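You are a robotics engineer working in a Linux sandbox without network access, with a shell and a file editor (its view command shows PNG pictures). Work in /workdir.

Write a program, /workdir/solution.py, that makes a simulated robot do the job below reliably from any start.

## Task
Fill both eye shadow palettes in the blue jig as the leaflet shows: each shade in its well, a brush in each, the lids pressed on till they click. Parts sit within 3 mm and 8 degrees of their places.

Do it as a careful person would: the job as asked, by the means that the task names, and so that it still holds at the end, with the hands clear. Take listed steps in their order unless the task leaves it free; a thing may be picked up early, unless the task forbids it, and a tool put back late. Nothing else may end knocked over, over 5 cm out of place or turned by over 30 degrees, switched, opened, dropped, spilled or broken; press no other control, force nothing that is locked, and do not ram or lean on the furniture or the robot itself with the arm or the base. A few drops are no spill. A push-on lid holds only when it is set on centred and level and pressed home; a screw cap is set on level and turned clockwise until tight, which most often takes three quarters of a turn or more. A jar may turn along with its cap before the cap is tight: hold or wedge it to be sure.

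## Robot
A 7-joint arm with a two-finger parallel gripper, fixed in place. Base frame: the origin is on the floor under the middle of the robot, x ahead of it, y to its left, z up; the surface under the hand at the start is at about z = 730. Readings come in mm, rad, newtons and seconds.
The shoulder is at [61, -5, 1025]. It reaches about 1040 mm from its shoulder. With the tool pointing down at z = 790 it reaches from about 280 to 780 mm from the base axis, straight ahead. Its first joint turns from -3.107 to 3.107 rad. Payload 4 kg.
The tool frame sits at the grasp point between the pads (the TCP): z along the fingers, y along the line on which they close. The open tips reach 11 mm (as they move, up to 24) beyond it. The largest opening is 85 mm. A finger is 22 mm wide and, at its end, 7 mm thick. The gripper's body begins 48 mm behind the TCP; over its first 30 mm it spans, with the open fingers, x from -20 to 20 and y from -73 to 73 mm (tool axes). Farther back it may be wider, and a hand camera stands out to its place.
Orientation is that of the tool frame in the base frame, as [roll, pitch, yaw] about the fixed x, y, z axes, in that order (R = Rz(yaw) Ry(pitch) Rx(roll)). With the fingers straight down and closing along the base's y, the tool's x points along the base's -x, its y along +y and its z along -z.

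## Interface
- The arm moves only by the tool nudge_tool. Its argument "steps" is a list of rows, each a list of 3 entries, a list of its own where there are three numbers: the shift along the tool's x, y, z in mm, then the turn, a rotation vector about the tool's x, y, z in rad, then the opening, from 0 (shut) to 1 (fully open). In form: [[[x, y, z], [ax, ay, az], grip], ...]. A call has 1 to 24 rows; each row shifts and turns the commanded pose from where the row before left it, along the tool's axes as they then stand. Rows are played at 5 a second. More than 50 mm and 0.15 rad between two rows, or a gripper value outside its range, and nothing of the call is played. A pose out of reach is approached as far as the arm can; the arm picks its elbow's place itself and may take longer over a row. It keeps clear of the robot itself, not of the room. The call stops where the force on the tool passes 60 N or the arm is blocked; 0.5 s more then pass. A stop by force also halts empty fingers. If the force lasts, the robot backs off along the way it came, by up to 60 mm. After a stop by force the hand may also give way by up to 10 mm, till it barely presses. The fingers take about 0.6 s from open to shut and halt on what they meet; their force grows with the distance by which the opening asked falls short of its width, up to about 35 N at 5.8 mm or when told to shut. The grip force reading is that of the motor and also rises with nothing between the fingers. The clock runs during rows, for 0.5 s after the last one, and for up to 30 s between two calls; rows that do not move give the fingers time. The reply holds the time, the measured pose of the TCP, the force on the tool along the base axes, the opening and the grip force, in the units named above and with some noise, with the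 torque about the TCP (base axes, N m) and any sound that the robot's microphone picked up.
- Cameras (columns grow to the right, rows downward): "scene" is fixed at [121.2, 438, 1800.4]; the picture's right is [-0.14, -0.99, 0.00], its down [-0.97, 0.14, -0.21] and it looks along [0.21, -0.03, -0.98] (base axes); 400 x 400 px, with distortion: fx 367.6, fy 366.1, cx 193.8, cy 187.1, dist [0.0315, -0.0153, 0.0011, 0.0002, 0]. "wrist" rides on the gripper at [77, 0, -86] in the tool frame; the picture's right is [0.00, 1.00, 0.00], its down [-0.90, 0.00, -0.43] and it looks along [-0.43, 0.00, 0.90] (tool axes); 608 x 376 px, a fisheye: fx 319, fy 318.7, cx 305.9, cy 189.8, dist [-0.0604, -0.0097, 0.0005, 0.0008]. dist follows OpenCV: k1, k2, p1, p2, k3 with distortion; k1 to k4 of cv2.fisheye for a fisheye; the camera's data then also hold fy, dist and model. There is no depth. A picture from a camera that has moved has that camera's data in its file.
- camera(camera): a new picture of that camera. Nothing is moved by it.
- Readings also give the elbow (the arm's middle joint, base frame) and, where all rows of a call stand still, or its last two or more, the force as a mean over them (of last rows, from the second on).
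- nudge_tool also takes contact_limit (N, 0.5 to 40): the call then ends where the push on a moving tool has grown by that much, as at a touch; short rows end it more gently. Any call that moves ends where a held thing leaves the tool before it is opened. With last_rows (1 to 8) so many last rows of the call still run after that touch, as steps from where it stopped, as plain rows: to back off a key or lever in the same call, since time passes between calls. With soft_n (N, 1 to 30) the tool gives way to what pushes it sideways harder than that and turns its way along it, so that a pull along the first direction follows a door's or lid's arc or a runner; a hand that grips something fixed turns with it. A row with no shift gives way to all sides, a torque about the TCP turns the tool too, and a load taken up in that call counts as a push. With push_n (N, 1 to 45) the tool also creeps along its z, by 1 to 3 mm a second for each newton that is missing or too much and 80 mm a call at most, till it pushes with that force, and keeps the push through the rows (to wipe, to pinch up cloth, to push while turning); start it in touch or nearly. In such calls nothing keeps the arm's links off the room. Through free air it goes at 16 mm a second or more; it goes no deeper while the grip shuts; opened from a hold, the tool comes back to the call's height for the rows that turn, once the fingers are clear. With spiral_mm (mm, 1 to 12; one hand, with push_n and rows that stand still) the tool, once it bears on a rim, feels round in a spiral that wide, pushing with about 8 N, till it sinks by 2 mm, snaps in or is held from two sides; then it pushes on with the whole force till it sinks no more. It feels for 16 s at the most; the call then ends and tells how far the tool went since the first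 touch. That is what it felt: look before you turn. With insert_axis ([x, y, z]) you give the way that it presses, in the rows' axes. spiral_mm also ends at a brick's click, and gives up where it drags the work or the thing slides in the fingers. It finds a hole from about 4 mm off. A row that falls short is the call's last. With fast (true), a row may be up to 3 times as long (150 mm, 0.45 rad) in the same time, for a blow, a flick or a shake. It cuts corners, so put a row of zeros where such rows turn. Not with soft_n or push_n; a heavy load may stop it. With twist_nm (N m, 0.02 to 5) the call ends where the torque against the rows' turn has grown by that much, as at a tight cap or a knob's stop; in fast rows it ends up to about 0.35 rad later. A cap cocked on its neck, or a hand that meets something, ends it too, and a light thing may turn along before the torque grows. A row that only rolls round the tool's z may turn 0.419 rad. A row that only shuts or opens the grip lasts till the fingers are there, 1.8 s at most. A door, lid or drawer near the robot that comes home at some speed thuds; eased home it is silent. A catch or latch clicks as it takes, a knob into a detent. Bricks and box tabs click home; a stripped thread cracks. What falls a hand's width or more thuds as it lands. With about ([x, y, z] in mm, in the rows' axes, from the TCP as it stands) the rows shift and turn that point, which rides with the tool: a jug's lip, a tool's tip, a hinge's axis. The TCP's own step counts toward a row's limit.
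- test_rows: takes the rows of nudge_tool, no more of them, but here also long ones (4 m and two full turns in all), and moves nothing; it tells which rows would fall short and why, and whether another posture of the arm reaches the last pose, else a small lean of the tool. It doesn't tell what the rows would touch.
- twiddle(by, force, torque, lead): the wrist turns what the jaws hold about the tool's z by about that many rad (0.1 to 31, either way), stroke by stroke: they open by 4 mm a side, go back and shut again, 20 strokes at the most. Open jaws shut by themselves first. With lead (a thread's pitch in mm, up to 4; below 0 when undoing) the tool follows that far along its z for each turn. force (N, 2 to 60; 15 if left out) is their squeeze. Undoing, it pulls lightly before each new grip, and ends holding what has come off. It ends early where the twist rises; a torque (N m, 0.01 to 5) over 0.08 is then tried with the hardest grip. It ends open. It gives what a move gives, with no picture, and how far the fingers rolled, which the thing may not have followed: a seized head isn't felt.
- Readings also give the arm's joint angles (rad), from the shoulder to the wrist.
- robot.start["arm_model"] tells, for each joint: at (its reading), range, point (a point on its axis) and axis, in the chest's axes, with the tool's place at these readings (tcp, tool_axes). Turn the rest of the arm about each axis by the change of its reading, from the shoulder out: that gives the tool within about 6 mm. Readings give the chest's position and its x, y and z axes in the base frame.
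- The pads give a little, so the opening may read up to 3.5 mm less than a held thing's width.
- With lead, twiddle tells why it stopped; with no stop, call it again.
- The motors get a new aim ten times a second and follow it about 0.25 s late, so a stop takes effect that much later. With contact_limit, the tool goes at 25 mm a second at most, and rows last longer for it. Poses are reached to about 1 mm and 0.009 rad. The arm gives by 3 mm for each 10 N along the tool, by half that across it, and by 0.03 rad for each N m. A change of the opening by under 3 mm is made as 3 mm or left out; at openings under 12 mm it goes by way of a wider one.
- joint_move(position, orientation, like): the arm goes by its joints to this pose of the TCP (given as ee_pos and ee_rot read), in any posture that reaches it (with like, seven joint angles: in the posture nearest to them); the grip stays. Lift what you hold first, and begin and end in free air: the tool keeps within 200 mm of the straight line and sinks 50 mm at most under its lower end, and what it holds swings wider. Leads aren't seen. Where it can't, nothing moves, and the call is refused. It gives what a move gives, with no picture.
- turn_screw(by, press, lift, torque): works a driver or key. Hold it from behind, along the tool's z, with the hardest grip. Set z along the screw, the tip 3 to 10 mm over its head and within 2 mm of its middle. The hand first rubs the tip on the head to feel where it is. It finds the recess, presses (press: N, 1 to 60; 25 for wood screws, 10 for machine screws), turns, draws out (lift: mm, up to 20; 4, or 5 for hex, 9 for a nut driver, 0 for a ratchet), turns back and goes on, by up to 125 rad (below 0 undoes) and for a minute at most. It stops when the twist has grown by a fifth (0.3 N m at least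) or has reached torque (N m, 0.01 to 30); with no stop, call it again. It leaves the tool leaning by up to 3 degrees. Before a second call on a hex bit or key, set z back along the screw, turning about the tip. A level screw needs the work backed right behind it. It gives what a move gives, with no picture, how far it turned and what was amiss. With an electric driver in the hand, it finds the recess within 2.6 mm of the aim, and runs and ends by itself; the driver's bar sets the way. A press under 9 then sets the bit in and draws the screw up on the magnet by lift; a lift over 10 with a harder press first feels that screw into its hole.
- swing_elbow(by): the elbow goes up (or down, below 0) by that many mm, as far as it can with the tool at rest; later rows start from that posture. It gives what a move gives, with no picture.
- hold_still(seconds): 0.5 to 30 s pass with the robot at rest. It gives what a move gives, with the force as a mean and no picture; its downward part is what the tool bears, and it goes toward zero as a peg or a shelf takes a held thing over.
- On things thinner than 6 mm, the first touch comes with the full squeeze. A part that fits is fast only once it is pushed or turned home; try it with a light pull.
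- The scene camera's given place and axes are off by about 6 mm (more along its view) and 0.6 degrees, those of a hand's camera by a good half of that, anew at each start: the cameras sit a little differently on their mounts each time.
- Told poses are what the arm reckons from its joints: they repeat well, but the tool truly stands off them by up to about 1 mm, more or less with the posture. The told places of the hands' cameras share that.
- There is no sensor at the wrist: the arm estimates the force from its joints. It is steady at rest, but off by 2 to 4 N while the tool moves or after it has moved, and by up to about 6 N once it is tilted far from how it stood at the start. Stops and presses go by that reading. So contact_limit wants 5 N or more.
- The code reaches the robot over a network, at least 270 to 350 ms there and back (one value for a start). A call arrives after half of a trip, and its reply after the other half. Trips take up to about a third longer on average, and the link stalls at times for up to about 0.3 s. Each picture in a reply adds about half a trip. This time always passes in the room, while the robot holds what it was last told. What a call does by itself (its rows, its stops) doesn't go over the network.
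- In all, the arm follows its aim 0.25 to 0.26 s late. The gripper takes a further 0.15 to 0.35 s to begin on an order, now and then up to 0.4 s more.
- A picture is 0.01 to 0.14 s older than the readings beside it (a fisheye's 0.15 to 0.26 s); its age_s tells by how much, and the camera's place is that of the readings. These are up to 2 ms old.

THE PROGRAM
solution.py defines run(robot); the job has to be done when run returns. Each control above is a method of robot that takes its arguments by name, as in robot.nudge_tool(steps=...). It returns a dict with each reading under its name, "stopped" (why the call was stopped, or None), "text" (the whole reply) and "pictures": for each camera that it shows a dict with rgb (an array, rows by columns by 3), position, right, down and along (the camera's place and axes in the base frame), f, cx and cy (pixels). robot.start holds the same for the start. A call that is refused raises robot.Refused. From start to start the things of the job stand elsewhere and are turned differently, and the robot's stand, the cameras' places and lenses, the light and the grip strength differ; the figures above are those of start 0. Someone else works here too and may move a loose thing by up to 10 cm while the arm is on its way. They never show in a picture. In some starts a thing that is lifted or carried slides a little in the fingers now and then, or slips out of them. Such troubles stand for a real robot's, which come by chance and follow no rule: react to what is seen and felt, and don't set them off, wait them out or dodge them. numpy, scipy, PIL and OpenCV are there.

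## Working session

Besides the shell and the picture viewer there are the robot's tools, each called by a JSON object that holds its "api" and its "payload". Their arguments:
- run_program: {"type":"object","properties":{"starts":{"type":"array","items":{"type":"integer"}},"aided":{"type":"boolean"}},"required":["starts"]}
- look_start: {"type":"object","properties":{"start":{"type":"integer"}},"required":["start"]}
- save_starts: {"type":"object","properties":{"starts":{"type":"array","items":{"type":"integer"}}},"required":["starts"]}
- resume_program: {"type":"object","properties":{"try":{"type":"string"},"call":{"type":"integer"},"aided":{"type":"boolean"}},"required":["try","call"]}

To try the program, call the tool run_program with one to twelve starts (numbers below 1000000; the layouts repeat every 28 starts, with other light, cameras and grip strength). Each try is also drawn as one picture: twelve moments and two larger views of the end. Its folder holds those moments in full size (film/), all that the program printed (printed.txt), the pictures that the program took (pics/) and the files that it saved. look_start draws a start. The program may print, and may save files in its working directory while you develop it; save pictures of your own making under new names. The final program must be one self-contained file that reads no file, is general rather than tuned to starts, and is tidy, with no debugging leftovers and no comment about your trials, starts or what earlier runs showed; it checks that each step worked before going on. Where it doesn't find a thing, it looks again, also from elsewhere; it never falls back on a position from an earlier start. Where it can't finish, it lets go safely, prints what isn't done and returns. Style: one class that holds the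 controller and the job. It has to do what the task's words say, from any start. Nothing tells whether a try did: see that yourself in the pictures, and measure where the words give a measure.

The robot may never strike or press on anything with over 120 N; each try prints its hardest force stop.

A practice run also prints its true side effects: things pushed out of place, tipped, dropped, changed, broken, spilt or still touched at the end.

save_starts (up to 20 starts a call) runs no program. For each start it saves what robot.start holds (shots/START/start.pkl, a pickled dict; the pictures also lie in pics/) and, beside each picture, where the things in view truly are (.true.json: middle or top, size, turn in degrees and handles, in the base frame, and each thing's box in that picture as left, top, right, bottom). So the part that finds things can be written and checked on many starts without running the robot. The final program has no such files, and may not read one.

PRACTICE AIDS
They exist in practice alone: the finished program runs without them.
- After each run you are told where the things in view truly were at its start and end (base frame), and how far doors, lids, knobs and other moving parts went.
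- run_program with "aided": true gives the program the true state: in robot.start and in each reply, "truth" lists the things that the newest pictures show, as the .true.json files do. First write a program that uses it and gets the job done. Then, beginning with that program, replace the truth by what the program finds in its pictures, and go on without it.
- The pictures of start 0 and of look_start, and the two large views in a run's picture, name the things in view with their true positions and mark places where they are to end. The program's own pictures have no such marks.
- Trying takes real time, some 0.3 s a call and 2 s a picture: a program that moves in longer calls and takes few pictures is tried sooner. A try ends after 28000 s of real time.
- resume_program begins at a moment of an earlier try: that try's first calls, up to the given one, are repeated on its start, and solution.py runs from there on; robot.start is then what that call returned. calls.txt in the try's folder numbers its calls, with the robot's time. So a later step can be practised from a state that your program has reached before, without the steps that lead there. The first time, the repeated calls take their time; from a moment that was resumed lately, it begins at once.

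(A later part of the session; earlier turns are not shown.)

```bash
cd /workdir && sed -n 420,860p solution.py
```

```text
    def find_edges(self, view, pose, outline, reach):
        """Search across an outline for the steepest fall of its tint; with no tint, for the first change of colour.

        Returns the model points that are in view, the edge's pixels and normals, and which are clear.
        """
        parts = outline(self.to_local(pose, view.origin))
        points, directions = (np.vstack([part[i] for part in parts]) for i in (0, 1))
        tints = np.vstack([np.tile(part[2], (len(part[0]), 1)) for part in parts])
        pixels = self.project(view, self.to_base(pose, points))
        along = self.project(view, self.to_base(pose, points + 0.1 * directions)) - pixels
        along /= np.linalg.norm(along, axis=1, keepdims=True)
        normals = np.stack([-along[:, 1], along[:, 0]], -1)
        offsets = np.arange(-reach - 1, reach + 1.01, 0.25)
        lines = pixels[:, None] + offsets[:, None] * normals[:, None]
        colours, seen = zip(*[self.sample(view, lines + shift * along[:, None]) for shift in (-1, 0, 1)])
        colours = np.mean(colours, 0)
        if tints.any():
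            level = np.einsum("ntc,nc->nt", colours, tints)
        else:
            change = np.linalg.norm(colours - colours[:, :4].mean(1, keepdims=True), axis=-1)
            level = -60 * np.tanh(np.maximum.accumulate(change, 1) / 60)
        fall = -4 * ndimage.gaussian_filter1d(level, 2.0, axis=1, order=1, mode="nearest")
        rank = fall * np.exp(-0.5 * (offsets / reach) ** 2) * seen[1]
        peak = rank[:, 2:-2].argmax(1) + 2
        index = np.arange(len(peak))
        for _ in range(3):
            peak = np.clip(peak + np.sign(fall[index, peak + 1] - fall[index, peak - 1]).astype(int)
                           * (np.maximum(fall[index, peak + 1], fall[index, peak - 1]) > fall[index, peak]),
                           1, len(offsets) - 2)
        before, top, after = (fall[index, peak + i] for i in (-1, 0, 1))
        fine = 0.125 * np.clip((before - after) / np.minimum(before - 2 * top + after, -1e-6), -1, 1)
        clear = (top > 4) & (top >= np.maximum(before, after)) & seen[1][index, peak]
        visible = seen[1][:, np.abs(offsets) <= 2].all(1)
        edges = pixels + (offsets[peak] + fine)[:, None] * normals
        return points[visible], edges[visible], normals[visible], clear[visible]

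    def fit(self, views, outline, pose, slack, reaches, mount_slack=None):
        """Move a pose till its outline lies on the edges in the views.

        slack tells how far each entry may be off, reaches how far (px) each round searches. With mount_slack
        the camera's mount is fitted too, and always by how much blur swells the outline. Returns the pose and
        the share of the outline that was matched.
        """
        prior = np.r_[pose, self.mount, 0.0]
        spread = np.r_[slack, np.zeros(6) if mount_slack is None else mount_slack, 0.4]
        free = np.flatnonzero(spread)
        state, share = prior.copy(), 0.0

        def misses(trial):
            if mount_slack is not None:
                for view in views:
                    self.place_camera(view, trial[6:12])
            return trial[12] + np.concatenate([
                ((self.project(view, self.to_base(trial, points)) - edges) * normals).sum(1)
                for view, (points, edges, normals, _) in zip(views, found)])

        for reach in reaches:
            found = [self.find_edges(view, state, outline, reach) for view in views]
            clear = np.concatenate([part[3] for part in found])
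            if clear.sum() < 12:
                return np.array(pose, float), 0.0
            miss = misses(state)
            slopes = np.stack([(misses(state + 1e-3 * spread * np.eye(13)[i]) - miss) / 1e-3 for i in free], 1)
            for scale in (reach, reach / 2, reach / 4, reach / 6, reach / 6):
                weights = clear / (1 + (miss / max(scale, 0.6)) ** 2) ** 2
                drift = (state - prior)[free] / spread[free]
                step = np.linalg.solve(slopes.T @ (weights[:, None] * slopes) + np.eye(len(free)),
                                       -slopes.T @ (weights * miss) - drift)
                state[free] += step * spread[free]
                state[12] = np.clip(state[12], -1.2, 1.2)
                miss = misses(state)
            share = float(np.mean(clear & (np.abs(miss) < 1.0)))
        self.mount = state[6:12]
        return state[:6], share

    # ------------------------------------------------------------------ the jig

    def jig_outline(self, eye):
        plate = self.box_outline(JIG_HALF, [(0, 0), (0, JIG_THICK)], eye, margin=10, spacing=8) + (BLUE,)
        screws = [self.circle(x * SCREW_AT[0], y * SCREW_AT[1], JIG_THICK + 0.2, SCREW_RADIUS, 16) + (-BLUE,)
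                  for x in (-1, 1) for y in (-1, 1)]
        return [plate] + screws

    def spot_jig(self, view):
        """The best guess at the jig in one picture, and how well it matches."""
        points = self.grid(np.r_[view.origin[:2], self.table + JIG_THICK, 0, 0, 0], (800, 800), 5)
        rgb, seen = self.from_above(view, points)
        blue = seen & (rgb @ BLUE > 0.2 * (rgb[..., 0] + rgb[..., 2] + 20))
        score, pose = self.best_places(blue, ~blue, points, JIG_HALF)[0]
        pose[2] = self.table
        return score, pose

    def face_jig(self, view, pose):
        """Turn the jig's pose so that its white label is in front."""
        strip = np.stack(np.meshgrid(np.linspace(-25, 25, 11), np.linspace(-85, -73, 7), JIG_THICK), -1)[:, :, 0]
        poses = [pose, pose + HALF_TURN]
        blues = [np.mean(self.from_above(view, self.to_base(option, strip))[0] @ BLUE) for option in poses]
        return poses[int(np.argmin(blues))]

    def find_jig(self):
        """Take a hint from the fixed camera, then look for the jig with the wrist camera."""
        score, hint = self.spot_jig(self.view_of(self.robot.start["pictures"]["scene"]))
        first = self.bearing(hint if score > 0.2 else self.tcp)
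        self.take_posture(first)
        for bearing in first + np.array([0, 0.5, -0.5, 1.0, -1.0]):
            point = self.shoulder + 470 * self.unit(bearing)
            point[2] = self.table + 250
            self.go(point, bearing - 0.4)
            view = self.look()
            score, pose = self.spot_jig(view)
            if score > 0.65:
                pose, share = self.fit([view], self.jig_outline, pose, [10, 10, 5, 0, 0, 0.1], (10, 5, 3))
                if share > 0.5:
                    pose[2] = self.table
                    self.jig = self.face_jig(view, pose)
                    return
        raise RuntimeError("the blue jig was not found")

    def look_from(self, x, y, height, turn):
        """A picture with the camera over a point of the jig's frame, turned from looking along its x."""
        spot = self.to_base(self.jig, [x, y, height])
        heading = self.unwind(self.jig[5] + turn, spot)
        self.travel(self.within_reach(spot + CAMERA_AT[0] * self.unit(heading), heading), heading, 0.0)
        return self.look()

    def calibrate(self):
        """Feel the jig's height; fit its place and the camera's mount to views from several sides."""
        views = [self.look_from(-110, 0, 170, 0), self.look_from(-105, 0, 100, 0)]
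        self.go(self.to_base(self.jig, [0, 0, JIG_THICK + 12 + self.tip_length(self.opening)]))
        if not self.feel_down(self.aim - 24 * UP):
            raise RuntimeError("the jig was not felt under the fingers")
        self.come_to_rest()
        self.table = self.tcp[2] - self.tip_length(self.opening) - JIG_THICK
        self.jig[2] = self.table
        self.go(self.aim + 60 * UP)
        views += [self.look_from(-60, 60, 150, -np.pi / 4), self.look_from(0, 85, 130, -np.pi / 2),
                  self.look_from(105, 0, 100, np.pi), self.look_from(110, 0, 170, np.pi)]
        self.jig, share = self.fit(views, self.jig_outline, self.jig, [10, 10, 0, 0, 0, 0.1], (14, 8, 4, 2, 2),
                                   mount_slack=[5, 5, 8, 0.008, 0.008, 0.008])
        if share < 0.6:
            raise RuntimeError("the wrist camera could not be calibrated on the jig")
        return views


    # ------------------------------------------------------------------ finding the parts

    def list_parts(self):
        """The parts in the order of the work. Each one's place is given in the frame of the jig or its case.

        bite is how far above its underside the finger tips take a part. astray marks one that doesn't lie flat on
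        the table and capsized a pan that lies on its face. last is where a part was lost, and shunned lists the
        headings at which a finger met something.
        """
        def part(name, kind, half, height, bite, place, case=None, colour=None):
            return SimpleNamespace(name=name, kind=kind, half=half, height=height, bite=bite, place=place,
                                   case=case, colour=colour, pose=None, astray=False, capsized=False, last=None,
                                   shunned=[], tries=0, done=False)

        cases, pans, brushes, lids = [], [], [], []
        for colour, (nest, shades) in LEAFLET.items():
            case = part(f"{colour} case", "case", CASE_HALF, DECK, 1.4, (0, nest, JIG_THICK), colour=colour)
            cases.append(case)
            pans += [part(f"{shade} pan", "pan", (PAN_RADIUS, PAN_RADIUS), PAN_HEIGHT, 3.8,
                          ((well - 2.5) * WELL_PITCH, WELL_Y, WELL_FLOOR), case, shade)
                     for well, shade in enumerate(shades)]
            brushes.append(part(f"brush of the {colour} case", "brush", BRUSH_HALF, 2 * BRUSH_HALF[1], 0.2,
                                (0, SLOT_Y, SLOT_FLOOR), case))
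            lids.append(part(f"lid of the {colour} case", "lid", CASE_HALF, LID_HEIGHT, 3.0, (0, 0, LEDGE), case))
        return cases + pans + brushes + lids

    def candidates(self, part, chart, anywhere):
        """The places in a chart that look most like a part: a list of (score, pose)."""
        light, hue = self.split(chart.tone)
        half, rim, count = part.half, 0.0, 3
        if part.capsized:
            inside, half = np.clip(light / 0.5 + 0.6, 0, 1) * (hue < 0.15), (10.0, 10.0)
        elif part.kind == "pan":
            inside = self.likeness(chart.tone, SHADES[part.colour], 0.15, shadow=0.4 if anywhere else 0.15)
            inside *= np.clip(np.abs(chart.tone).max(-1) / 0.15, 0, 1) ** 2
            half, count = (10.0, 10.0), 3 if anywhere else 6
        elif part.kind == "case":
            inside = np.clip(light / 0.25 if part.colour == "white" else -light / 0.6, 0, 1) * (hue < 0.15)
        elif part.kind == "brush":
            inside, half = self.likeness(chart.tone, HANDLE_COLOUR, 0.3, 0.1), (HANDLE_END, 3.0)
        else:
            inside, rim = np.clip(ndimage.white_tophat(chart.tone @ GOLD, 8) / 0.15 - 0.3, 0, 1), 3.0
        outside = (1 - inside) * (0.6 + 0.4 * self.likeness(chart.tone, (1, 1, 1), 0.2, 0.1))
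        inside, outside = np.where(chart.seen, inside, 0.3), np.where(chart.seen, outside, 0.5)
        found = self.best_places(inside, outside, chart.points, half, rim, count)
        if part.kind == "pan" and anywhere:
            # On something of its own colour a pan shows only by its rim.
            found += self.best_places(1 - inside, inside, chart.points, (PAN_RADIUS - 0.5,) * 2, 0.8, 2)
        if part.kind == "case":
            found += [(score, pose + HALF_TURN) for score, pose in found]
        return found

    def brush_outline(self, eye):
        """The two sides of the handle and both ends of both ferrules."""
        radius = BRUSH_HALF[1]
        facing = np.arctan2(eye[1], eye[2] - radius)
        edges = []
        for sign in (-1, 1):
            x = np.linspace(4 - HANDLE_END, HANDLE_END - 4, 26)
            angle = np.full_like(x, facing + sign * 1.55)
            edges.append((np.c_[x, radius * np.sin(angle), radius * (1 + np.cos(angle))],
                          np.tile([-sign, 0.0, 0.0], (len(x), 1)), SALMON))
            angle = facing + np.linspace(-0.6, 0.6, 5)
            for x, tint in ((HANDLE_END, -GOLD), (FERRULE_END, GOLD)):
                edges.append((np.c_[np.full(5, sign * x), radius * np.sin(angle), radius * (1 + np.cos(angle))],
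                              sign * np.c_[np.zeros(5), np.cos(angle), -np.sin(angle)], tint))
        return edges

    def outline_of(self, part):
        """A function that gives a part's edges as seen from an eye, each with the tint that falls across it."""
        def pan(_):
            if part.capsized:
                return [self.circle(0, 0, PAN_HEIGHT, PAN_RADIUS, 72) + (np.zeros(3),)]
            shade = np.array(SHADES[part.colour])
            hue = shade - shade.mean()
            tint = 1.4 * hue / np.linalg.norm(hue)
            tint = {"black": -LIGHT, "brown": (tint - LIGHT) / 2, "grey": np.zeros(3)}.get(part.colour, tint)
            return [self.circle(0, 0, PAN_HEIGHT, POWDER_RADIUS, 72) + (tint,)]

        def case(eye):
            tint = (LIGHT if part.colour == "white" else -LIGHT) - BLUE
            walls = self.box_outline(CASE_HALF, [(0, 0), (0, LEDGE), (-DECK_INSET, DECK)], eye, 5)
            points, directions = self.box_outline(SLOT_HALF, [(0, DECK)], eye, 2, spacing=6)
            wells = [self.circle(x * WELL_PITCH, WELL_Y, DECK, WELL_RADIUS, 20) for x in np.arange(-2.5, 3)]
            return [walls + (tint,), (points + [0, SLOT_Y, 0], directions, -LIGHT)] + [
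                well + (-LIGHT,) for well in wells]

        def lid(eye):
            return [self.box_outline(CASE_HALF, [(0, 0), (0, SKIRT_HEIGHT)], eye, 5) + (GOLD,)]

        return {"pan": pan, "case": case, "lid": lid, "brush": self.brush_outline}[part.kind]

    def fit_part(self, part, views, pose, slack, reaches=(10, 5, 3, 2), play=7.5):
        """Fit a part from several guesses round a pose; a long one may be off along its length by the play.

        Returns the best pose and the share of its outline that matched.
        """
        starts = [pose]
        if part.kind != "pan":
            starts += [pose + np.r_[side * x * self.unit(pose[5]), 0, 0, 0]
                       for x in np.arange(7.5, play + 1, 7.5) for side in (-1, 1)]
            if slack[2] > 1:
                starts += [start - np.r_[5 * UP, 0, 0, 0] for start in starts]
        elif slack[3] > 0.2:
            starts += [pose + np.r_[3 * UP, 0.6 * self.unit(way)] for way in np.arange(6) * np.pi / 3]
        best, best_share = pose, 0.0
        for start in starts:
            fitted, share = self.fit(views, self.outline_of(part), start, slack, reaches)
            if share > best_share + 0.02:
                best, best_share = fitted, share
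            if best_share > 0.92:
                break
        return best, best_share

    def face_tones(self, views, pose):
        """The tone of the middle of a pan's face, in each of the views that show it."""
        middle = self.to_base(pose, PAN_HEIGHT * UP)
        points = self.grid(np.r_[middle, 0, 0, 0], (150, 150), 3)
        disc = np.linalg.norm(points - middle, axis=-1) < 7
        found = [self.tones(view, points) for view in views]
        return np.array([np.median(tone[disc & seen], 0) for tone, seen in found if (disc & seen).any()])

    def can_be(self, pan, views, pose):
        """Whether a match can be this pan: it has the right shade and isn't sunk into the table or a case."""
        tones = self.face_tones(views, pose)
        rim = self.to_base(pose, self.circle(0, 0, 0, PAN_RADIUS, 12)[0])
        cases = [part.pose for part in self.parts if part.kind == "case" and part.pose is not None]
        if not len(tones) or rim[:, 2].min() < self.table - 4 or any(
                (np.abs(self.to_local(case, rim)) < [*CASE_HALF, WELL_FLOOR - 2]).all(1).any() for case in cases):
            return False
        # A bare underside has no hue; from some side it is brighter than grey powder, from some darker than cream.
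        light, hue = self.split(tones)
        bare = np.median(hue) < 0.06 and light.max() > 0
        if pan.capsized:
            return bare and np.hypot(*pose[3:5]) < 0.75
        likes = {name: self.likeness(np.median(tones, 0), colour, shadow=0.4) for name, colour in SHADES.items()}
        capsized = pan.last is not None and bare and light.min() < 0.3
        return likes[pan.colour] == max(*likes.values(), 0.2) and not capsized

    def spot(self, part, chart, views, level, near=None, anywhere=False):
        """The best match for a part in a chart, apart from the known parts of its kind: (merit, pose or None).

        The part lies flat at the level; with anywhere, only near that level and maybe askew. near is a pose
        where it is expected.
        """
        pan = part.kind == "pan"
        slack = np.array([5, 5, 0, 0, 0, 0 if pan else 0.06], float)
        if anywhere:
            slack[2:5] = 5, 0 if part.kind == "brush" else 0.3, 0.3 if pan else 0.1
        others = [other.pose[:3] for other in self.parts
                  if other is not part and other.kind == part.kind and other.pose is not None]
        guesses = self.candidates(part, chart, anywhere) + ([] if near is None else [(0.5, near.copy())])
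        least_share = 0.72 if pan and anywhere else 0.6 if pan and near is not None else 0.4
        apart = 7 if pan and not part.capsized else 20
        best, best_merit, best_views = None, 0.0, []
        for score, guess in guesses:
            guess[2] = level
            showing = [view for view in views if self.from_above(view, self.grid(guess, part.half, 9))[1].mean() > 0.5]
            if score < (0.1 if anywhere else 0.25) or len(showing) <= anywhere or (
                    self.to_tall is not None and self.read_map(self.to_tall, guess[None, :3])[0] < 16):
                continue
            showing.sort(key=lambda view: np.linalg.norm(view.origin - guess[:3]))
            pose, share = self.fit_part(part, showing[:3], guess, slack)
            if (share < least_share or pan and not self.can_be(part, showing[:3], pose)
                    or any(np.linalg.norm(pose[:3] - other) < apart for other in others)):
                continue
            merit = share + (0.2 * score if anywhere else score - 0.2 * (self.room(pose[:3], level, part) < 0))
            if near is not None and not anywhere:
                merit -= np.linalg.norm(pose[:2] - near[:2]) / 300
            if merit > best_merit:
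                best, best_merit, best_views = pose, merit, showing[:3]
        if best is not None and not pan:
            best = self.fit_part(part, best_views, best, slack, play=END_SEARCH)[0]
        return best_merit, best

    def survey(self, views=(), shift=0.0):
        """Look all over the table for the parts whose place isn't known; map what is in the way. Returns the views."""
        self.rise_to(170)
        self.gap = FULL_GAP
        views = list(views) + [self.look_from(x + shift, y - abs(shift) / 2, 200, turn) for x, y, turn in (
            (-130, -70, np.pi), (-170, 70, np.pi), (0, 0, -np.pi / 2), (130, -90, 0), (200, 70, 0))]
        chart = self.chart(views, self.jig, (660, 400), 2)
        # The grey pan is easily taken for a shadow, so it is sought among what all else leaves over.
        for part in sorted(self.parts, key=lambda part: part.colour == "grey"):
            if part.colour == "grey" and self.to_tall is None:
                self.map_table(chart)
            if part.pose is None:
                part.pose = self.spot(part, chart, views, self.table + BRUSH_REST * (part.kind == "brush"))[1]
                part.astray = False
        return views

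    def look_round(self, centre):
        """Three pictures of a spot from different sides."""
        self.rise_to(110)
        self.gap = FULL_GAP
        x, y, turn = np.mgrid[-150:151:25, -150:151:25, -0.6:0.61:0.2].reshape(3, -1)
        points = np.c_[centre[0] + x, centre[1] + y, np.full_like(x, self.table + 110)]
        views = []
        for heading in sorted(self.bearing(centre) - np.pi + np.array([-2.0, 0.0, 2.0]),
                              reverse=bool(self.heading > self.bearing(centre) - np.pi)):
            poses = np.c_[points, heading + turn, 0 * x]
            best = poses[np.argmin(self.hazard(poses) + np.hypot(x, y) / 40 + 3 * np.abs(turn))]
            self.travel(best[:3], *best[3:])
            views.append(self.look())
        return views

    def spot_anywhere(self, part, views, centre):
        """The best match for a part round a spot, whatever it may lie on, or None."""
        goal = self.goal_of(part)
        matches = []
        for level in self.table + np.array([0.0, 9.0, 18.0]):
            for view in views:
                chart = self.chart([view], np.r_[centre[:2], level], (140 + part.half[0],) * 2,
                                   1 if part.kind == "pan" else 2)
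                matches.append(self.spot(part, chart, views, level, goal if abs(goal[2] - level) < 4.5 else None, True))
        return max(matches, key=lambda match: match[0])[1]

    def spot_standing(self, pan, views):
        """The pose of a pan that stands on its edge on the table, from the view that shows its face best, or None."""
        best, best_share = None, 0.75
        for view in views:
            chart = self.chart([view], np.r_[view.tcp[:2], self.table + PAN_RADIUS - PAN_HEIGHT], (220, 220), 2)
            face = self.likeness(chart.tone, SHADES[pan.colour], 0.15, 0.25, shadow=0.7)
            face *= chart.seen & (np.abs(chart.tone).max(-1) > 0.2) & (self.free_room(chart.points, pan) > 0)
            for score, guess in self.best_places(face, 1 - face, chart.points, (4, 4), count=4):
                toward = np.arctan2(*(view.origin - guess[:3])[1::-1])
                for yaw in toward + np.linspace(-1.2, 1.2, 7) if score > 0.45 else ():
                    start = np.r_[guess[:3] - PAN_HEIGHT * self.unit(yaw), 0, np.pi / 2, yaw]
                    pose, share = self.fit([view], self.outline_of(pan), start, [5, 5, 0, 0, 0, 0.3], (6, 4, 2, 2))
                    if (share > best_share and self.to_local(pose, view.origin)[2] > 40
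                            and self.room(self.to_base(pose, PAN_HEIGHT / 2 * UP), self.table, pan) > 2):
                        best, best_share = pose, share
        return best

    def look_for(self, part, centre):
        """Look for a part round a spot; notes its pose, or None, and how it lies. Returns the views."""
        views = self.look_round(centre)
        part.capsized, part.astray = False, True
        part.pose = self.spot_anywhere(part, views, centre)
        if part.kind == "pan" and part.pose is None:
            part.capsized = True
            part.pose = self.spot_anywhere(part, views, centre)
        if part.pose is not None:
            for level in self.flat_levels(part):
                if self.unevenness(part, level) < 2.5:
                    part.pose[2:5], part.astray = (level, 0, 0), part.capsized
        return views

    def flat_levels(self, part):
        """The levels at which a part can lie flat where it is: the table's, for a brush also the rest's or jig's."""
        brush = part.kind == "brush"
        if self.room(part.pose[:3], self.table, part) > 0:
            return [self.table] + [self.table + BRUSH_REST] * brush
        return [self.table + JIG_THICK] * int(brush and self.room(part.pose[:3], self.table + JIG_THICK + 1, part) > 0)

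    def unevenness(self, part, level):
        """How far a part's underside is off a level, at the most."""
        return abs(part.pose[2] - level) + np.hypot(*(part.half * np.sin(part.pose[[4, 3]])))

    def search(self, part):
        """Find a part anew: round where it was lost, on the jig, then all over the table."""
        views = []
        for centre in () if part.last is None else (part.last, self.jig):
            views += self.look_for(part, centre)
            if part.pose is not None and part.astray and np.linalg.norm(part.pose[:2] - centre[:2]) > 50:
                self.look_for(part, part.pose)
            if part.pose is not None:
                return
        lost_pan = part.kind == "pan" and part.last is not None
        part.capsized = lost_pan and part.tries % 2 == 1
        views += self.survey(shift=40 * (part.tries % 3 - 1))
        if lost_pan and part.pose is not None:
            views += self.look_for(part, part.pose)
        if lost_pan and part.pose is None:
            part.pose, part.astray, part.capsized = self.spot_standing(part, views), True, False
        if part.pose is None:
            raise RuntimeError("it was not found")

    def map_table(self, chart):
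        """Note the brush rest, and map the distances to the table's edge and to the tall things on it."""
        brushes = [part.pose for part in self.parts if part.kind == "brush" and part.pose is not None]
        if brushes:
            self.rest = np.r_[np.mean(brushes, 0)[:3], brushes[0][3:]]
        patches = ndimage.label(ndimage.binary_opening(chart.seen & ~chart.odd, iterations=4))[0]
        bare = patches == np.bincount(patches[patches > 0]).argmax()
        hull = cv2.convexHull(cv2.findNonZero(bare.view(np.uint8)))
        self.to_edge = 2 * ndimage.distance_transform_edt(cv2.fillConvexPoly(np.zeros(bare.shape, np.uint8), hull, 1))
        tall = chart.odd & (self.to_edge > 12) & (self.room(chart.points, self.table) > 14)
        blobs = ndimage.label(ndimage.binary_opening(tall, iterations=2))[0]
        self.to_tall = 2 * ndimage.distance_transform_edt((blobs == 0) | (np.bincount(blobs.ravel())[blobs] < 500))

    # ------------------------------------------------------------------ keeping clear

    def room(self, points, level, ignore=None):
        """How far points are from the flat things whose tops lie above a level."""
        things = [(self.jig, JIG_HALF, JIG_THICK)]
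```

```bash
cd /workdir && sed -n 860,1314p solution.py
```

```text
        things = [(self.jig, JIG_HALF, JIG_THICK)]
        things += [(np.r_[self.to_base(self.jig, [x, y, 0]), self.jig[3:]], BRACKET_HALF, BRACKET_HEIGHT)
                   for x in (-BRACKET_X, BRACKET_X) for y in (-NEST_Y, NEST_Y)]
        things += [(part.pose, part.half, part.height) for part in self.parts
                   if part is not ignore and part.pose is not None]
        if self.rest is not None and (ignore is None or ignore.kind != "brush"):
            things.append((self.rest, (55, 32), 4))
        room = np.full(points.shape[:-1], 200.0)
        for pose, half, height in things:
            if pose[2] + height > level:
                local = np.abs(self.to_local(pose * [1, 1, 1, 0, 0, 1], points)[..., :2])
                out = np.linalg.norm(local, axis=-1) - half[0] if half[0] == half[1] else np.linalg.norm(
                    np.maximum(local - half, 0), axis=-1) + np.minimum((local - half).max(-1), 0)
                room = np.minimum(room, out)
        return room

    def read_map(self, distances, points):
        """The values of a map of the table under some points."""
        local = self.to_local(self.jig, points)
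        cells = [local[..., 1 - axis] / 2 + size // 2 for axis, size in enumerate(distances.shape)]
        return ndimage.map_coordinates(distances, cells, order=1, mode="nearest")

    def free_room(self, points, ignore):
        """How much bare table there is round points, well away from the tall things."""
        return np.min([self.room(points, self.table, ignore), self.read_map(self.to_edge, points),
                       self.read_map(self.to_tall, points) - 40], 0)

    def hazard(self, poses):
        """A cost for each hand pose [x, y, z, heading, lean] that is near something tall or near the arm's limits."""
        points, headings, leans = poses[:, :3], poses[:, 3], poses[:, 4]
        balls = HAND_BALLS
        if self.held is not None and self.held.part.half[0] > 50:
            balls = np.vstack([balls] + [np.r_[self.held.offset + x * self.held.turn[:, 0], self.held.part.half[1]]
                                         for x in np.linspace(-0.85, 0.85, 5) * self.held.part.half[0]])
        spots = points[:, None] + np.einsum("nij,bj->nbi", self.hand_axes(headings, leans), balls[:, :3])
        near = np.clip(balls[:, 3] + 8 - self.read_map(self.to_tall, spots), 0, 60)
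        twist = np.abs(headings - self.bearing(points) + np.pi) - (np.pi - 0.4)
        return (((near / 12) ** 2).sum(1) + (np.maximum(twist, 0) / 0.03) ** 2
                + (np.maximum(self.stretch(points, headings, leans) - ARM_SPAN, 0) / 2) ** 2)

    def travel(self, point, heading, lean):
        """Cross the table to a pose, by way of the point and with the turn where they are safest."""
        if self.to_tall is None:
            self.go(point, heading, lean)
            return
        start, goal = np.r_[self.aim, self.heading, self.lean], np.r_[point, heading, lean]
        routes = [[start, goal]]
        for x in range(-300, 301, 60):
            for y in range(-100, 101, 50):
                via = np.r_[self.to_base(self.jig, [x, y, 0])[:2], max(start[2], goal[2])]
                before, after = np.r_[via, start[3:]], np.r_[via, goal[3:]]
                routes += [[start, before, goal], [start, after, goal], [start, before, after, goal]]
        costs = []
        for route in routes:
            cost = len(route) / 2
            for first, last in zip(route, route[1:]):
                length = np.linalg.norm((last - first) * [1, 1, 1, 100, 200])
                cost += length / 100 * (1 + 3 * self.hazard(np.linspace(first, last, 16)).mean())
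            costs.append(cost)
        for pose in routes[int(np.argmin(costs))][1:]:
            self.go(pose[:3], *pose[3:])

    def plan_grip(self, part):
        """The best hand pose for taking a part where it lies, with the opening for it.

        A grip that is askew or far off the middle is rough: it only serves to lay the part where it is easier to take.
        So is a leaning grip on a lid, in which the camera doesn't see both of its ends.
        """
        width = 2 * part.half[1]
        if part.kind == "pan":
            ways = [(heading, 0.0, 0.0) for heading in self.jig[5] + np.arange(24) * np.pi / 12]
        else:
            places = (0.0 if part.kind == "brush" else 10.0, -0.3 * part.half[0], -0.6 * part.half[0])
            ways = [(part.pose[5] + flip, skew, back) for flip in (0, np.pi)
                    for skew in (0.0, -0.2, 0.2, -0.4, 0.4) for back in places]
        yaws, skews, backs, leans = np.array([way + (lean,) for way in ways for lean in 0.08 * np.arange(-8, 4)]).T
        headings = self.unwind(yaws + skews, part.pose)
        axes = self.hand_axes(headings, leans)
        normal = self.turn_of(part.pose)[:, 2]
        middles = part.pose[:3] - backs[:, None] * (self.unit(yaws).T - np.outer(normal @ self.unit(yaws), UP))
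        bank = np.abs(axes[..., 1] @ normal)
        edge, slant = np.clip(25 * leans, -7, 7), np.abs(leans)
        bites = part.bite - 4 * slant - part.astray * (2 + part.half[1] * bank + 6 * (1 - normal[2]))
        heights = np.maximum(bites, self.table + 1.4 - middles[:, 2]) + (FINGER_HALF - np.abs(edge)) * np.sin(slant)
        points = middles + heights[:, None] * UP - edge[:, None] * axes[..., 0] - self.tip_length(width) * axes[..., 2]
        spans = (width + 2 * FINGER_HALF * np.abs(np.sin(skews))) / np.cos(skews)
        tips = [middles + x * self.unit(headings).T + side * (spans[:, None] / 2 + y) * axes[..., 1]
                for x in (-13, 0, 13) for y in (2, 2 + FINGER_THICK) for side in (-1, 1)]
        room = self.room(np.array(tips), part.pose[2] + part.bite, part).min(0)
        rough = (skews != 0) | (backs < 0) | part.astray
        costs = (self.hazard(np.c_[points, headings, leans]) + np.maximum(10 - room, 0) ** 2 / 8
                 + 20 * np.maximum(1 - room, 0) + 12 * rough + 10 * np.abs(skews) + 10 * slant + 40 * bank
                 + sum(15 * np.cos(headings - heading) ** 16 for heading in part.shunned)
                 + np.maximum(-backs, 0) / 30 + 0.15 * np.abs(headings - self.unwind(self.jig[5], self.jig)))
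        best = int(np.argmin(costs))
        rough |= (part.kind == "lid") & (slant > 0.2)
        return SimpleNamespace(point=points[best], heading=headings[best], lean=leans[best], rough=bool(rough[best]),
                               gap=min(spans[best] + 2 * np.clip(room[best] / 2 + 2, 2.5, 6), FULL_GAP))

    def leaning_room(self, middles):
        """For pans at some places: the best headings for turning them over, and what those cost."""
        headings = self.bearing(middles) - np.pi + np.array([-1.8, -1.5, -1.2, 1.2, 1.5, 1.8])[:, None]
        costs = []
        for row in headings:
            cost = np.maximum(30 - self.room(middles + 40 * self.unit(row).T, self.table + 9), 0) ** 2 / 10
            for lean, back in zip(QUARTER_TURN, (20, 90)):
                leans = np.full_like(row, lean)
                cost += self.hazard(np.c_[middles - back * self.hand_axes(row, leans)[..., 2], row, leans])
            costs.append(cost)
        return np.choose(np.argmin(costs, 0), headings), np.min(costs, 0)

    def free_place(self, part):
        """A pose on the bare table, well within reach, where the held part can be laid down and taken again."""
        x, y = np.mgrid[-330:331:15, -180:181:15].reshape(2, -1)
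        middles = self.to_base(self.jig, np.c_[x, y, 0 * x])
        rim = np.array([(a * part.half[0], b * part.half[1], 0) for a in np.linspace(-1, 1, 9) for b in (-1, 0, 1)])
        points = middles[:, None] + rim @ self.turn_of(self.jig).T
        room = self.free_room(points, part).min(1)
        far = np.linalg.norm((middles - self.shoulder)[:, :2], axis=1)
        costs = (np.maximum(35 - room, 0) ** 2 / 10 + np.maximum(np.abs(far - 520) - 130, 0)
                 + np.linalg.norm(middles - self.tcp, axis=1) / 50)
        if part.capsized:
            costs += self.leaning_room(middles)[1]
        return np.r_[middles[np.argmin(costs)], 0, 0, self.jig[5]]

    # ------------------------------------------------------------------ taking and placing

    def goal_of(self, part):
        frame = self.jig if part.case is None else part.case.pose
        return np.r_[self.to_base(frame, part.place), 0, 0, frame[5]]

    def sits(self, part, tolerance):
        """Whether a part's pose is that of its place."""
        goal = self.goal_of(part)
        turn = 0 if part.kind == "pan" else self.wrap(part.pose[5] - goal[5], np.pi * (1 + (part.kind == "case")))
        return (np.linalg.norm(part.pose[:2] - goal[:2]) < tolerance and abs(turn) * part.half[0] < tolerance
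                and self.unevenness(part, goal[2]) < tolerance and not part.capsized)

    def note_grip(self, part):
        """Keep a part's pose as it lies in the hand."""
        self.held = SimpleNamespace(part=part, offset=(part.pose[:3] - self.tcp) @ self.axes,
                                    turn=self.axes.T @ self.turn_of(part.pose))

    def held_pose(self):
        return np.r_[self.tcp + self.axes @ self.held.offset,
                     Rotation.from_matrix(self.axes @ self.held.turn).as_euler("xyz")]

    def hand_for(self, pose):
        """The hand's point, heading and lean that bring the held part to a pose."""
        heading, lean = self.heading_and_lean(self.turn_of(pose) @ self.held.turn.T, 0.0)
        lean = np.clip(lean, -MOST_LEAN, MOST_LEAN)
        point = pose[:3] - self.hand_axes(heading, lean) @ self.held.offset
        return point, self.unwind(heading, point), lean

    def easier_way_round(self, pose):
        """Of a pose and its half turn, the one that the arm brings the held part to more easily."""
        poses = [pose, pose + HALF_TURN]
        hands = np.array([np.r_[self.hand_for(option)] for option in poses])
        twist = np.abs(hands[:, 3] - self.unwind(self.jig[5], self.jig))
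        return poses[int(np.argmin(self.hazard(hands) + twist))]

    def holding(self):
        return self.held is not None and self.opening > self.gap + 3

    def check_grip(self):
        if not self.holding():
            raise RuntimeError("it is not in the fingers")

    def approach(self, part):
        """Bring the open hand over a part, looking for it anew till it is where it was thought to be."""
        for _ in range(7):
            grip = self.plan_grip(part)
            long = part.kind != "pan"
            above = grip.point + (50 if long else 26) * UP - (12 if long else 0) * self.unit(grip.heading)
            self.rise_to(above[2] - self.table)
            self.gap = min(grip.gap + 6, FULL_GAP)
            self.travel(self.within_reach(above, grip.heading, grip.lean), grip.heading, grip.lean)
            if part.astray:
                return grip
            view = self.look()
            expected = part.pose
            chart = self.chart([view], expected, (130 + part.half[0],) * 2, 2)
            pose = self.spot(part, chart, [view], expected[2], expected)[1]
            if pose is None:
                raise RuntimeError("it is no longer where it was")
            part.pose = pose
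            if part.kind == "brush" and self.roll_clear(part):
                continue
            better = self.plan_grip(part)
            if np.linalg.norm(pose[:2] - expected[:2]) < 12 and (
                    not long or abs(self.wrap(pose[5] - expected[5], np.pi)) < 0.2):
                if np.linalg.norm(better.point - grip.point) > 12 or abs(better.heading - grip.heading) > 0.3:
                    self.travel(better.point + (self.aim[2] - better.point[2]) * UP, better.heading, better.lean)
                return better
        raise RuntimeError("it could not be seen clearly")

    def roll_clear(self, brush):
        """Roll a brush under the shut fingers off a wall that leaves a finger no room. Tells whether it did."""
        shifts = np.arange(-14, 14.1, 0.5)
        points = self.to_base(brush.pose, [[(x, y, 0) for x in (-FINGER_HALF, 0, FINGER_HALF)] for y in shifts])
        rooms = self.room(points, brush.pose[2] + 3, brush).min(1)
        room, shift = rooms[len(shifts) // 2], shifts[np.argmax(np.minimum(rooms, 17) - np.abs(shifts) / 10)]
        if room > 14.5 or abs(shift) < 1.5:
            return False
        # The brush goes half as far as the fingers, and has to stay within 6 mm of their middle.
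        way = np.sign(shift) * self.unit(brush.pose[5] + np.pi / 2)
        ahead = np.clip(6 - room, -5, 3)
        rolled = min(abs(shift), 6 - ahead)
        top = brush.pose[:3] + ahead * way + (brush.height + self.tip_length(0)) * UP
        self.gap = 0.0
        self.settle(top + 10 * UP, self.heading + self.wrap(brush.pose[5] - self.heading, np.pi), 0.0)
        self.feel_down(top - 4 * UP)
        self.go(self.aim - 1.5 * UP)
        self.move(self.aim + 2 * rolled * way, step=1.2, rest=3)
        self.move(self.aim + 10 * UP, step=1.5)
        brush.pose[:3] += rolled * way
        return True

    def pick(self, part):
        """Take a part and lift it to the carrying height. Tells whether the grip is a rough one."""
        grip = self.approach(part)
        width = 2 * part.half[1]
        self.gap = grip.gap
        self.go(grip.point + (part.height + (16 if part.astray else 3)) * UP, grip.heading, grip.lean, rest=3)
        self.trim(0.8)
        touched = self.feel_down(grip.point, 7.0, 1.2 if part.astray else 2.0)
        if not touched and self.tcp[2] - grip.point[2] > 0.5:
            self.trim(0.8)
            touched = self.feel_down(grip.point, 7.0)
        if touched:
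            if self.tcp[2] - grip.point[2] > 1.5:
                part.shunned.append(grip.heading)
                if not part.astray:
                    raise RuntimeError("a finger landed on something")
            self.go(self.aim + (0.8 + self.tip_length(width) - self.tip_length(grip.gap)) * UP)
        self.set_gap(width - 12)
        # The pads square the part up and centre it between them.
        tips = self.tcp + self.tip_length(width) * self.axes[:, 2]
        yaw = self.heading if part.kind == "pan" else part.pose[5]
        along = (part.pose[:3] - tips) @ self.unit(yaw)
        yaw += self.wrap(self.heading - yaw, np.pi)
        pitch = np.arcsin(self.turn_of(part.pose)[:, 2] @ self.unit(yaw))
        part.pose = np.r_[(tips + along * self.unit(yaw))[:2], part.pose[2], 0, pitch, yaw]
        self.note_grip(part)
        self.check_grip()
        self.go(self.aim + (CARRY_HEIGHT[part.kind] + (0 if part.astray else self.table - part.pose[2])) * UP)
        self.check_grip()
        if grip.rough or part.kind == "pan":
            return grip.rough
        self.measure_grip(END_SEARCH)
        return abs(self.to_local(part.pose, self.tcp + self.tip_length(width) * self.axes[:, 2])[0]) > 25

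    def carry(self, pose):
        """Bring the held part over a pose."""
        self.travel(*self.hand_for(np.r_[pose[:2], self.table + CARRY_HEIGHT[self.held.part.kind], pose[3:]]))
        self.check_grip()

    def let_go(self):
        """Open a little and rise clear."""
        part, self.held = self.held.part, None
        self.set_gap(max(self.opening, 2 * part.half[1]) + 7)
        self.go(self.aim + (28 if part.kind == "pan" else 50) * UP)

    def lay_aside(self):
        """Lay the held part on the bare table."""
        part = self.held.part
        pose = self.easier_way_round(self.free_place(part))
        self.carry(pose)
        self.go(self.aim - (CARRY_HEIGHT[part.kind] - 20) * UP)
        self.feel_down(self.aim - 28 * UP, step=1.2)
        self.check_grip()
        part.pose, part.astray, part.shunned = pose, False, []
        self.let_go()

    def turn_over(self, pan):
        """Give a pan two quarter turns; in between it stands on its edge between the open fingers."""
        spot = pan.pose[:3].copy()
        heading = self.leaning_room(spot[None])[0][0]
        first, last = QUARTER_TURN
        width = 2 * PAN_RADIUS
        point = spot + 2 * self.unit(heading) + 4.5 * UP - self.tip_length(width) * self.hand_axes(heading, first)[:, 2]
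        self.gap = width + 10
        self.travel(point + 30 * UP, heading, first)
        for middle in (PAN_HEIGHT / 2, PAN_RADIUS):
            self.settle(point + 8 * UP, heading, first)
            self.feel_down(point)
            self.set_gap(width - 12)
            self.note_grip(pan)
            self.check_grip()
            self.go(self.aim + 18 * UP)
            self.lean_about(spot + (middle + 18) * UP, last)
            self.check_grip()
            self.feel_down(self.aim - 24 * UP)
            self.held = None
            self.set_gap(width + 6)
            self.go(self.aim + 3 * UP)
            self.lean_about(self.aim + self.tip_length(width) * self.aim_axes[:, 2], first)
        pan.pose, pan.last = None, spot

    def measure_grip(self, play=7.5):
        """See how the part lies in the fingers."""
        part = self.held.part
        slack = {"pan": [2, 2, 0.3, 0.01, 0.05, 0], "brush": [3, 3, 0.5, 0, 0.05, 0.03]}.get(
            part.kind, [4, 4, 3, 0, 0.05, 0.03])
        pose, share = self.fit_part(part, [self.look()], self.held_pose(), slack, (12, 6, 3, 2), play)
        self.check_grip()
        if share < 0.45:
            raise RuntimeError("it is not seen in the fingers")
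        part.pose = pose
        self.note_grip(part)

    def place(self, part):
        """Lower the held part into its place and let go."""
        goal = self.goal_of(part)
        if part.kind != "case":
            goal = self.easier_way_round(goal)
        self.carry(goal)
        for x, y in FEELING_ROUND:
            self.measure_grip()
            point, heading, lean = self.hand_for(np.r_[self.to_base(goal, [x, y, 0]), goal[3:]])
            if part.kind == "brush":
                # The fingers have no room beside the pans, so they let the brush go just above them.
                tips = point[2] - self.tip_length(self.opening) * np.cos(lean) - FINGER_HALF * abs(np.sin(lean))
                self.settle(point + (part.case.pose[2] + WELL_FLOOR + PAN_HEIGHT + 1.2 - tips) * UP, heading, lean)
                break
            self.settle(point + (LEAD_IN[part.kind] + 3.5) * UP, heading, lean)
            self.feel_down(point - 4 * UP)
            self.check_grip()
            if self.tcp[2] - point[2] < LEAD_IN[part.kind] - 1.5:
                break
            self.go(self.aim + 14 * UP)
        else:
            raise RuntimeError("it does not go into its place")
        part.pose = goal
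        self.let_go()

    def check_place(self, part, view):
        """Measure a part where it belongs and tell whether it sits there."""
        slack = [2, 2, 0, 0.1, 0.1, 0] if part.kind == "pan" else [2, 2, 0, 0, 0, 0.02]
        play = 7.5 if part.kind == "lid" else END_SEARCH
        part.pose, share = self.fit_part(part, [view], self.goal_of(part), slack, (8, 4, 2, 2), play)
        return share > 0.5 and self.sits(part, 1.8 if part.kind == "case" else 2.3)

    def press_lid(self, lid):
        """Press a lid home with the shut fingers, harder each time, till it clicks."""
        above = self.goal_of(lid)[:3] + (LID_HEIGHT + self.tip_length(0) + 10) * UP
        heading = self.unwind(self.heading, above)
        self.gap = 0.0
        self.travel(above + 25 * UP, heading, 0.0)
        self.go(above)
        self.feel_down(above - 16 * UP)
        if self.tcp[2] < above[2] - 6.5:
            for force in (24, 36, 45):
                if not self.clicked:
                    self.move(self.aim, rest=8, push_n=force)
            if not self.clicked:
                self.move(self.aim - 3 * UP, step=0.5, rest=3)
        self.move(self.aim + 90 * UP, step=30, rest=4)
        self.trim(1.0)

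    # ------------------------------------------------------------------ the job

    def check_filling(self, case):
        """Look at both halves of a case; what doesn't sit in it is to be done again. Tells whether all does."""
        self.rise_to(70)
        self.gap = FULL_GAP
        views = [self.look_from(x, case.place[1], 70, 0) for x in (-105, -15)]
        filling = [part for part in self.parts if part.case is case and part.kind != "lid"]
        for part in filling:
            if not any(self.check_place(part, view) for view in views):
                part.done, part.pose, part.last = False, None, self.goal_of(part)
        return all(part.done for part in filling)

    def bring(self, part):
        """One try at getting a part into its place."""
        if part.pose is None:
            self.search(part)
        if not self.sits(part, 2.6):
            if part.kind == "lid" and part.tries == 1 and not self.check_filling(part.case):
                return
            self.clicked = False
            if self.pick(part):
                self.lay_aside()
                if part.capsized:
                    self.turn_over(part)
                return
            self.place(part)
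            if not self.check_place(part, self.look()):
                raise RuntimeError("it does not sit in its place")
        if part.kind == "lid":
            self.press_lid(part)
            if not self.clicked:
                part.astray = True
                self.pick(part)
                self.lay_aside()
                self.check_filling(part.case)
                return
        part.pose[2:5] = self.goal_of(part)[2:5]
        part.done = True

    def recover(self, part):
        """After a failed step: lay down what is still held, or note where the part was lost, and rise clear."""
        self.come_to_rest()
        if self.holding():
            try:
                self.rise_to(65)
                self.lay_aside()
                return
            except RuntimeError:
                if self.holding():
                    self.feel_down(np.r_[self.aim[:2], self.table + 20], step=2.0)
        if self.held is not None or part.pose is not None:
            part.last = part.pose if self.held is None else self.held_pose()
        self.held = part.pose = None
        self.set_gap(max(self.opening + 7, self.gap))
        self.move(np.r_[self.aim[:2], max(self.aim[2], self.table + 80)])

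    def next_part(self):
        """The first part that is still to be done and for which all is ready."""
        for part in self.parts:
            before = [other for other in self.parts if other is part.case
                      or part.kind == "lid" and other.case is part.case and other is not part]
            if not part.done and part.tries < MOST_TRIES and all(other.done for other in before):
                return part
        return None

    def set_up(self):
        """Find the jig and the parts; tells whether that worked."""
        for _ in range(3):
            try:
                self.find_jig()
                self.survey(self.calibrate())
                return True
            except RuntimeError as trouble:
                print(f"Setting up: {trouble}.")
                self.move(np.r_[self.aim[:2], max(self.aim[2], self.table + 200)])
        return False

    def run(self):
        ready = self.set_up()
        while ready and (part := self.next_part()):
            part.tries += 1
            try:
                self.bring(part)
            except RuntimeError as trouble:
                print(f"The {part.name}: {trouble}.")
                self.recover(part)
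        self.move(np.r_[self.aim[:2], max(self.aim[2], self.table + 150)])
        self.set_gap(FULL_GAP)
        left = [part.name for part in self.parts if not part.done]
        print(f"Not done: {', '.join(left)}." if left else "Both palettes are filled and shut.")


def run(robot):
    PaletteJob(robot).run()
```

```bash
cd /workdir && cat devtail.py exp3.py tmp/t20.py off.py st.py; diff tmp/final_v1.py solution.py
```

```text
# ---- development only
import pickle, time
class Dev(PaletteJob):
    def __init__(s, robot):
        s.log=[]; s.tag=''; s.trace=open('trace.txt','w')
        super().__init__(robot)
    def say(s,*a):
        print(*[np.round(x,2).tolist() if isinstance(x,(np.ndarray,float,np.floating)) else x for x in a],file=s.trace); s.trace.flush()
    def look(s):
        import inspect
        cam=s.robot.camera
        def spy(**k):
            r=cam(**k); s.truth=r.get('truth'); return r
        rob=s.robot; s.robot=SimpleNamespace(camera=spy,hold_still=rob.hold_still)
        try: v=super().look()
        finally: s.robot=rob
        v.tag=s.tag or '<'.join(f.function for f in inspect.stack()[1:4]); v.truth=s.truth; v.part=getattr(s,'cur',None); v.poses={p.name:None if p.pose is None else p.pose.copy() for p in s.parts}; v.held=None if s.held is None else s.held_pose(); v.index=len(s.log); s.log.append(v); s.say('LOOK',v.index,v.tag); return v
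    def move(s,point,*a,**k):
        why=super().move(point,*a,**k); r=s.reply
        s.say('  mv',r['t'],np.array(point,float),'h',np.degrees(s.heading),'l',s.lean,'err',s.tcp-point,np.degrees(np.subtract(s.heading_and_lean(s.axes,s.heading),(s.heading,s.lean))),'F',r['force'],'o',r['opening'],r['gripper_force'],'q',np.array(r['joint angles']),(why or '')[:70],[l for l in r['text'].split('\n') if 'heard' in l] or '')
        return why
    def fit_part(s,part,views,pose,*a,**k):
        p,sh=super().fit_part(part,views,pose,*a,**k)
        if not getattr(s,'quiet',0): s.say('  fit',[v.index for v in views],part.kind,p[:3],np.degrees(p[3:]),'moved',(p-pose)[:3],'share',sh)
        return p,sh
    def dump(s):
        out=[]
        for v in s.log:
            d=dict(vars(v)); d['rgb']=cv2.imencode('.png',v.rgb.astype(np.uint8))[1]; d['seen']=None; out.append(d)
        pickle.dump(dict(views=out,state={k:getattr(s,k,None) for k in ('mount','jig','table','shoulder','parts','rest','to_tall','to_edge')}),open('log.pkl','wb'))
    def look_for(s,p,c):
        s.quiet=1
        try: r=super().look_for(p,c)
        finally: s.quiet=0
        s.say('NOTE look_for',len(s.log)-3,None if p.pose is None else np.r_[p.pose[:3],np.degrees(p.pose[3:])].round().astype(int).tolist(),'CAPS' if p.capsized else 'astray' if p.astray else ''); return r
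    def recover(s,p):
        import sys
        s.say('FAIL',sys.exc_info()[1]); super().recover(p)
    def survey(s,*a,**k):
        s.quiet=1
        try: r=super().survey(*a,**k)
        finally: s.quiet=0
        s.say('SURVEY missing',[p.name for p in s.parts if p.pose is None]); return r
    def press_lid(s,p):
        super().press_lid(p); s.say('NOTE click',s.clicked)
    def bring(s,p):
        s.cur=p.name; s.say('BRING',p.name); return super().bring(p)
    def plan_grip(s,p):
        g=super().plan_grip(p); s.say('  grip',g.point,np.degrees(g.heading),g.lean,g.gap,g.rough); return g
def run(robot):
    s=Dev(robot)
    try: s.run()
    finally: s.dump()
import sys; sys.path.insert(0,'/workdir')
from off import *
import collections
stat=collections.defaultdict(list)
for r in sys.argv[1:]:
    s,V=load(r); P={p.name:p for p in s.parts}
    for v in V:
        if not v.part or P[v.part].kind=='pan': continue
        p=P[v.part]; t=v.tag.split('<')
        if t[0]=='approach': pose=v.poses[p.name]; slack=[5,5,0,0,0,.06]; re=(10,5,3,2)
        elif t[0]=='bring' and p.kind!='lid':
            if p.case is not None: p.case.pose=v.poses[p.case.name]
            pose=s.goal_of(p); slack=[2,2,0,0,0,.02]; re=(8,4,2,2)
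        elif t[0]=='measure_grip' and p.kind!='lid': pose=v.held; slack={"brush":[3,3,.5,0,.05,.03]}.get(p.kind,[4,4,3,0,.05,.03]); re=(12,6,3,2)
        else: continue
        if pose is None: continue
        base,sh=s.fit_part(p,[v],pose,slack,re); out=[]
        for d in (0,-60,30,-22,71):
            t0=time.time(); q,h=s.fit_part(p,[v],base+np.r_[d*s.unit(base[5]),0,0,0],slack,re,90); dt=time.time()-t0
            out.append(float(np.linalg.norm((q-base)[:2])))
        alias=max(s.fit(([v]),s.outline_of(p),base+np.r_[d*s.unit(base[5]),0,0,0],slack,re)[1] for d in (-30,30))
        stat[p.kind,p.colour,t[0]].append(out+[sh,sh-alias,dt])
        if max(out)>2.5: print(r,v.index,p.name,t[0],'share %.2f'%sh,np.round(out,1))
for k,a in stat.items():
    a=np.array(a); print(k,len(a),'maxerr',a[:,:5].max(0).round(1),'share min %.2f'%a[:,5].min(),'margin min %.2f'%a[:,6].min(),'t %.1f'%a[:,7].max())
import sys; sys.path.insert(0,'/workdir')
import pickle, glob, time, numpy as np, cv2
from types import SimpleNamespace
import job
from job import *
np.set_printoptions(precision=2,suppress=True,linewidth=200)
def save(name,rgb):
    rgb=np.clip(rgb,0,255).astype(np.uint8); cv2.imwrite(name,np.ascontiguousarray(rgb[:,:,::-1]) if rgb.ndim==3 else rgb)
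def load(run):
    d=pickle.load(open(f'/workdir/runs/{run}/log.pkl','rb'))
    s=PaletteJob(SimpleNamespace(start=pickle.load(open('/workdir/shots/0/start.pkl','rb'))))
    for k,v in d['state'].items():
        if v is not None: setattr(s,k,v)
    V=[]
    for v in d['views']:
        v=SimpleNamespace(**v); v.rgb=cv2.imdecode(v.rgb,1).astype(np.float32); v.seen=np.ones(v.rgb.shape[:2],np.uint8)
        s.place_camera(v,s.mount); s.mask_hand(v); V.append(v)
    return s,V
def sheet(ims,cols):
    h=max(i.shape[0] for i in ims); w=max(i.shape[1] for i in ims); out=np.zeros((h*-(-len(ims)//cols),w*cols,3),np.float32)
    for k,i in enumerate(ims):
        if i.ndim==2: i=np.dstack([i]*3)
        out[k//cols*h:k//cols*h+i.shape[0],k%cols*w:k%cols*w+i.shape[1]]=i
    return out
def up(v): return v.rgb[::-1,::-1]
#!/usr/bin/env python3
# st.py RUN: one line per try of a part that shows something unusual (-a: all)
import sys,re
ALL='-a' in sys.argv
for r in [a for a in sys.argv[1:] if a!='-a']:
    print('==',r); line=''; tag=''; odd=False
    def out():
        if line and (ALL or odd): print(line[:420])
    for l in open(f'/workdir/runs/{r}/trace.txt'):
        n=lambda s:[float(x) for x in re.findall(r'-?\d+\.?\d*(?:e-?\d+)?',s)]
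        if l.startswith('BRING'):
            out(); odd=False; nm=0
            line=l[6:].strip().replace(' of the','').replace(' case','C').replace(' pan','')[:12].ljust(12)
        elif l.startswith('LOOK'): tag=l.split()[2].split('<')[0]; idx=l.split()[1]; par=l
        elif l.startswith(('FAIL','SURVEY','NOTE')):
            if 'missing []' not in l and 'click True' not in l or 'BRING' in l: odd=True
            line+=' !'+l.strip().replace('NOTE ','').replace(', ',',')[:64]
        elif l.startswith('  fit') and line and tag not in('approach',):
            a=n(l.split(']',1)[1]); big=max(abs(a[6]),abs(a[7]))>1.4 or abs(a[8])>2 or a[9]<0.7
            if 'check_filling' in par and (not big or a[9]==0): continue
            if tag[0]=='m': nm+=1
            odd|=big or nm>1
            line+=f" {tag[:1]}{idx}({a[6]:.1f},{a[7]:.1f},{a[8]:.1f} t{a[3]:.0f},{a[4]:.0f} s{a[9]:.2f})"
        elif l.startswith('  grip') and line:
            a=n(l); g=f" l{a[4]:.2f}{'R' if 'True' in l else ''}"
            if (abs(a[4])>0.01 or 'True' in l) and g not in line: line+=g; odd|='True' in l
        elif 'stopped in' in l and line: line+=' T%.1f'%n(l.split('err')[1])[2]
    out()
50a51,53
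> # A long part's sides match anywhere along it, and so do wells a pitch apart: its ends are sought this far off.
> END_SEARCH = 90.0
> 
654,655c657,661
<     def fit_part(self, part, views, pose, slack, reaches=(10, 5, 3, 2)):
<         """Fit a part from several starts round a pose; the best pose and the share of its outline that matched."""
---
>     def fit_part(self, part, views, pose, slack, reaches=(10, 5, 3, 2), play=7.5):
>         """Fit a part from several guesses round a pose; a long one may be off along its length by the play.
> 
>         Returns the best pose and the share of its outline that matched.
>         """
658c664,665
<             starts += [pose + np.r_[x * self.unit(pose[5]), 0, 0, 0] for x in (-7, 7)]
---
>             starts += [pose + np.r_[side * x * self.unit(pose[5]), 0, 0, 0]
>                        for x in np.arange(7.5, play + 1, 7.5) for side in (-1, 1)]
712c719
<         best, best_merit = None, 0.0
---
>         best, best_merit, best_views = None, 0.0, []
728c735,737
<                 best, best_merit = pose, merit
---
>                 best, best_merit, best_views = pose, merit, showing[:3]
>         if best is not None and not pan:
>             best = self.fit_part(part, best_views, best, slack, play=END_SEARCH)[0]
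1098c1107,1110
<         return grip.rough
---
>         if grip.rough or part.kind == "pan":
>             return grip.rough
>         self.measure_grip(END_SEARCH)
>         return abs(self.to_local(part.pose, self.tcp + self.tip_length(width) * self.axes[:, 2])[0]) > 25
1147c1159
<     def measure_grip(self):
---
>     def measure_grip(self, play=7.5):
1152c1164
<         pose, share = self.fit_part(part, [self.look()], self.held_pose(), slack, (12, 6, 3, 2))
---
>         pose, share = self.fit_part(part, [self.look()], self.held_pose(), slack, (12, 6, 3, 2), play)
1187c1199,1200
<         part.pose, share = self.fit_part(part, [view], self.goal_of(part), slack, (8, 4, 2, 2))
---
>         play = 7.5 if part.kind == "lid" else END_SEARCH
>         part.pose, share = self.fit_part(part, [view], self.goal_of(part), slack, (8, 4, 2, 2), play)
```

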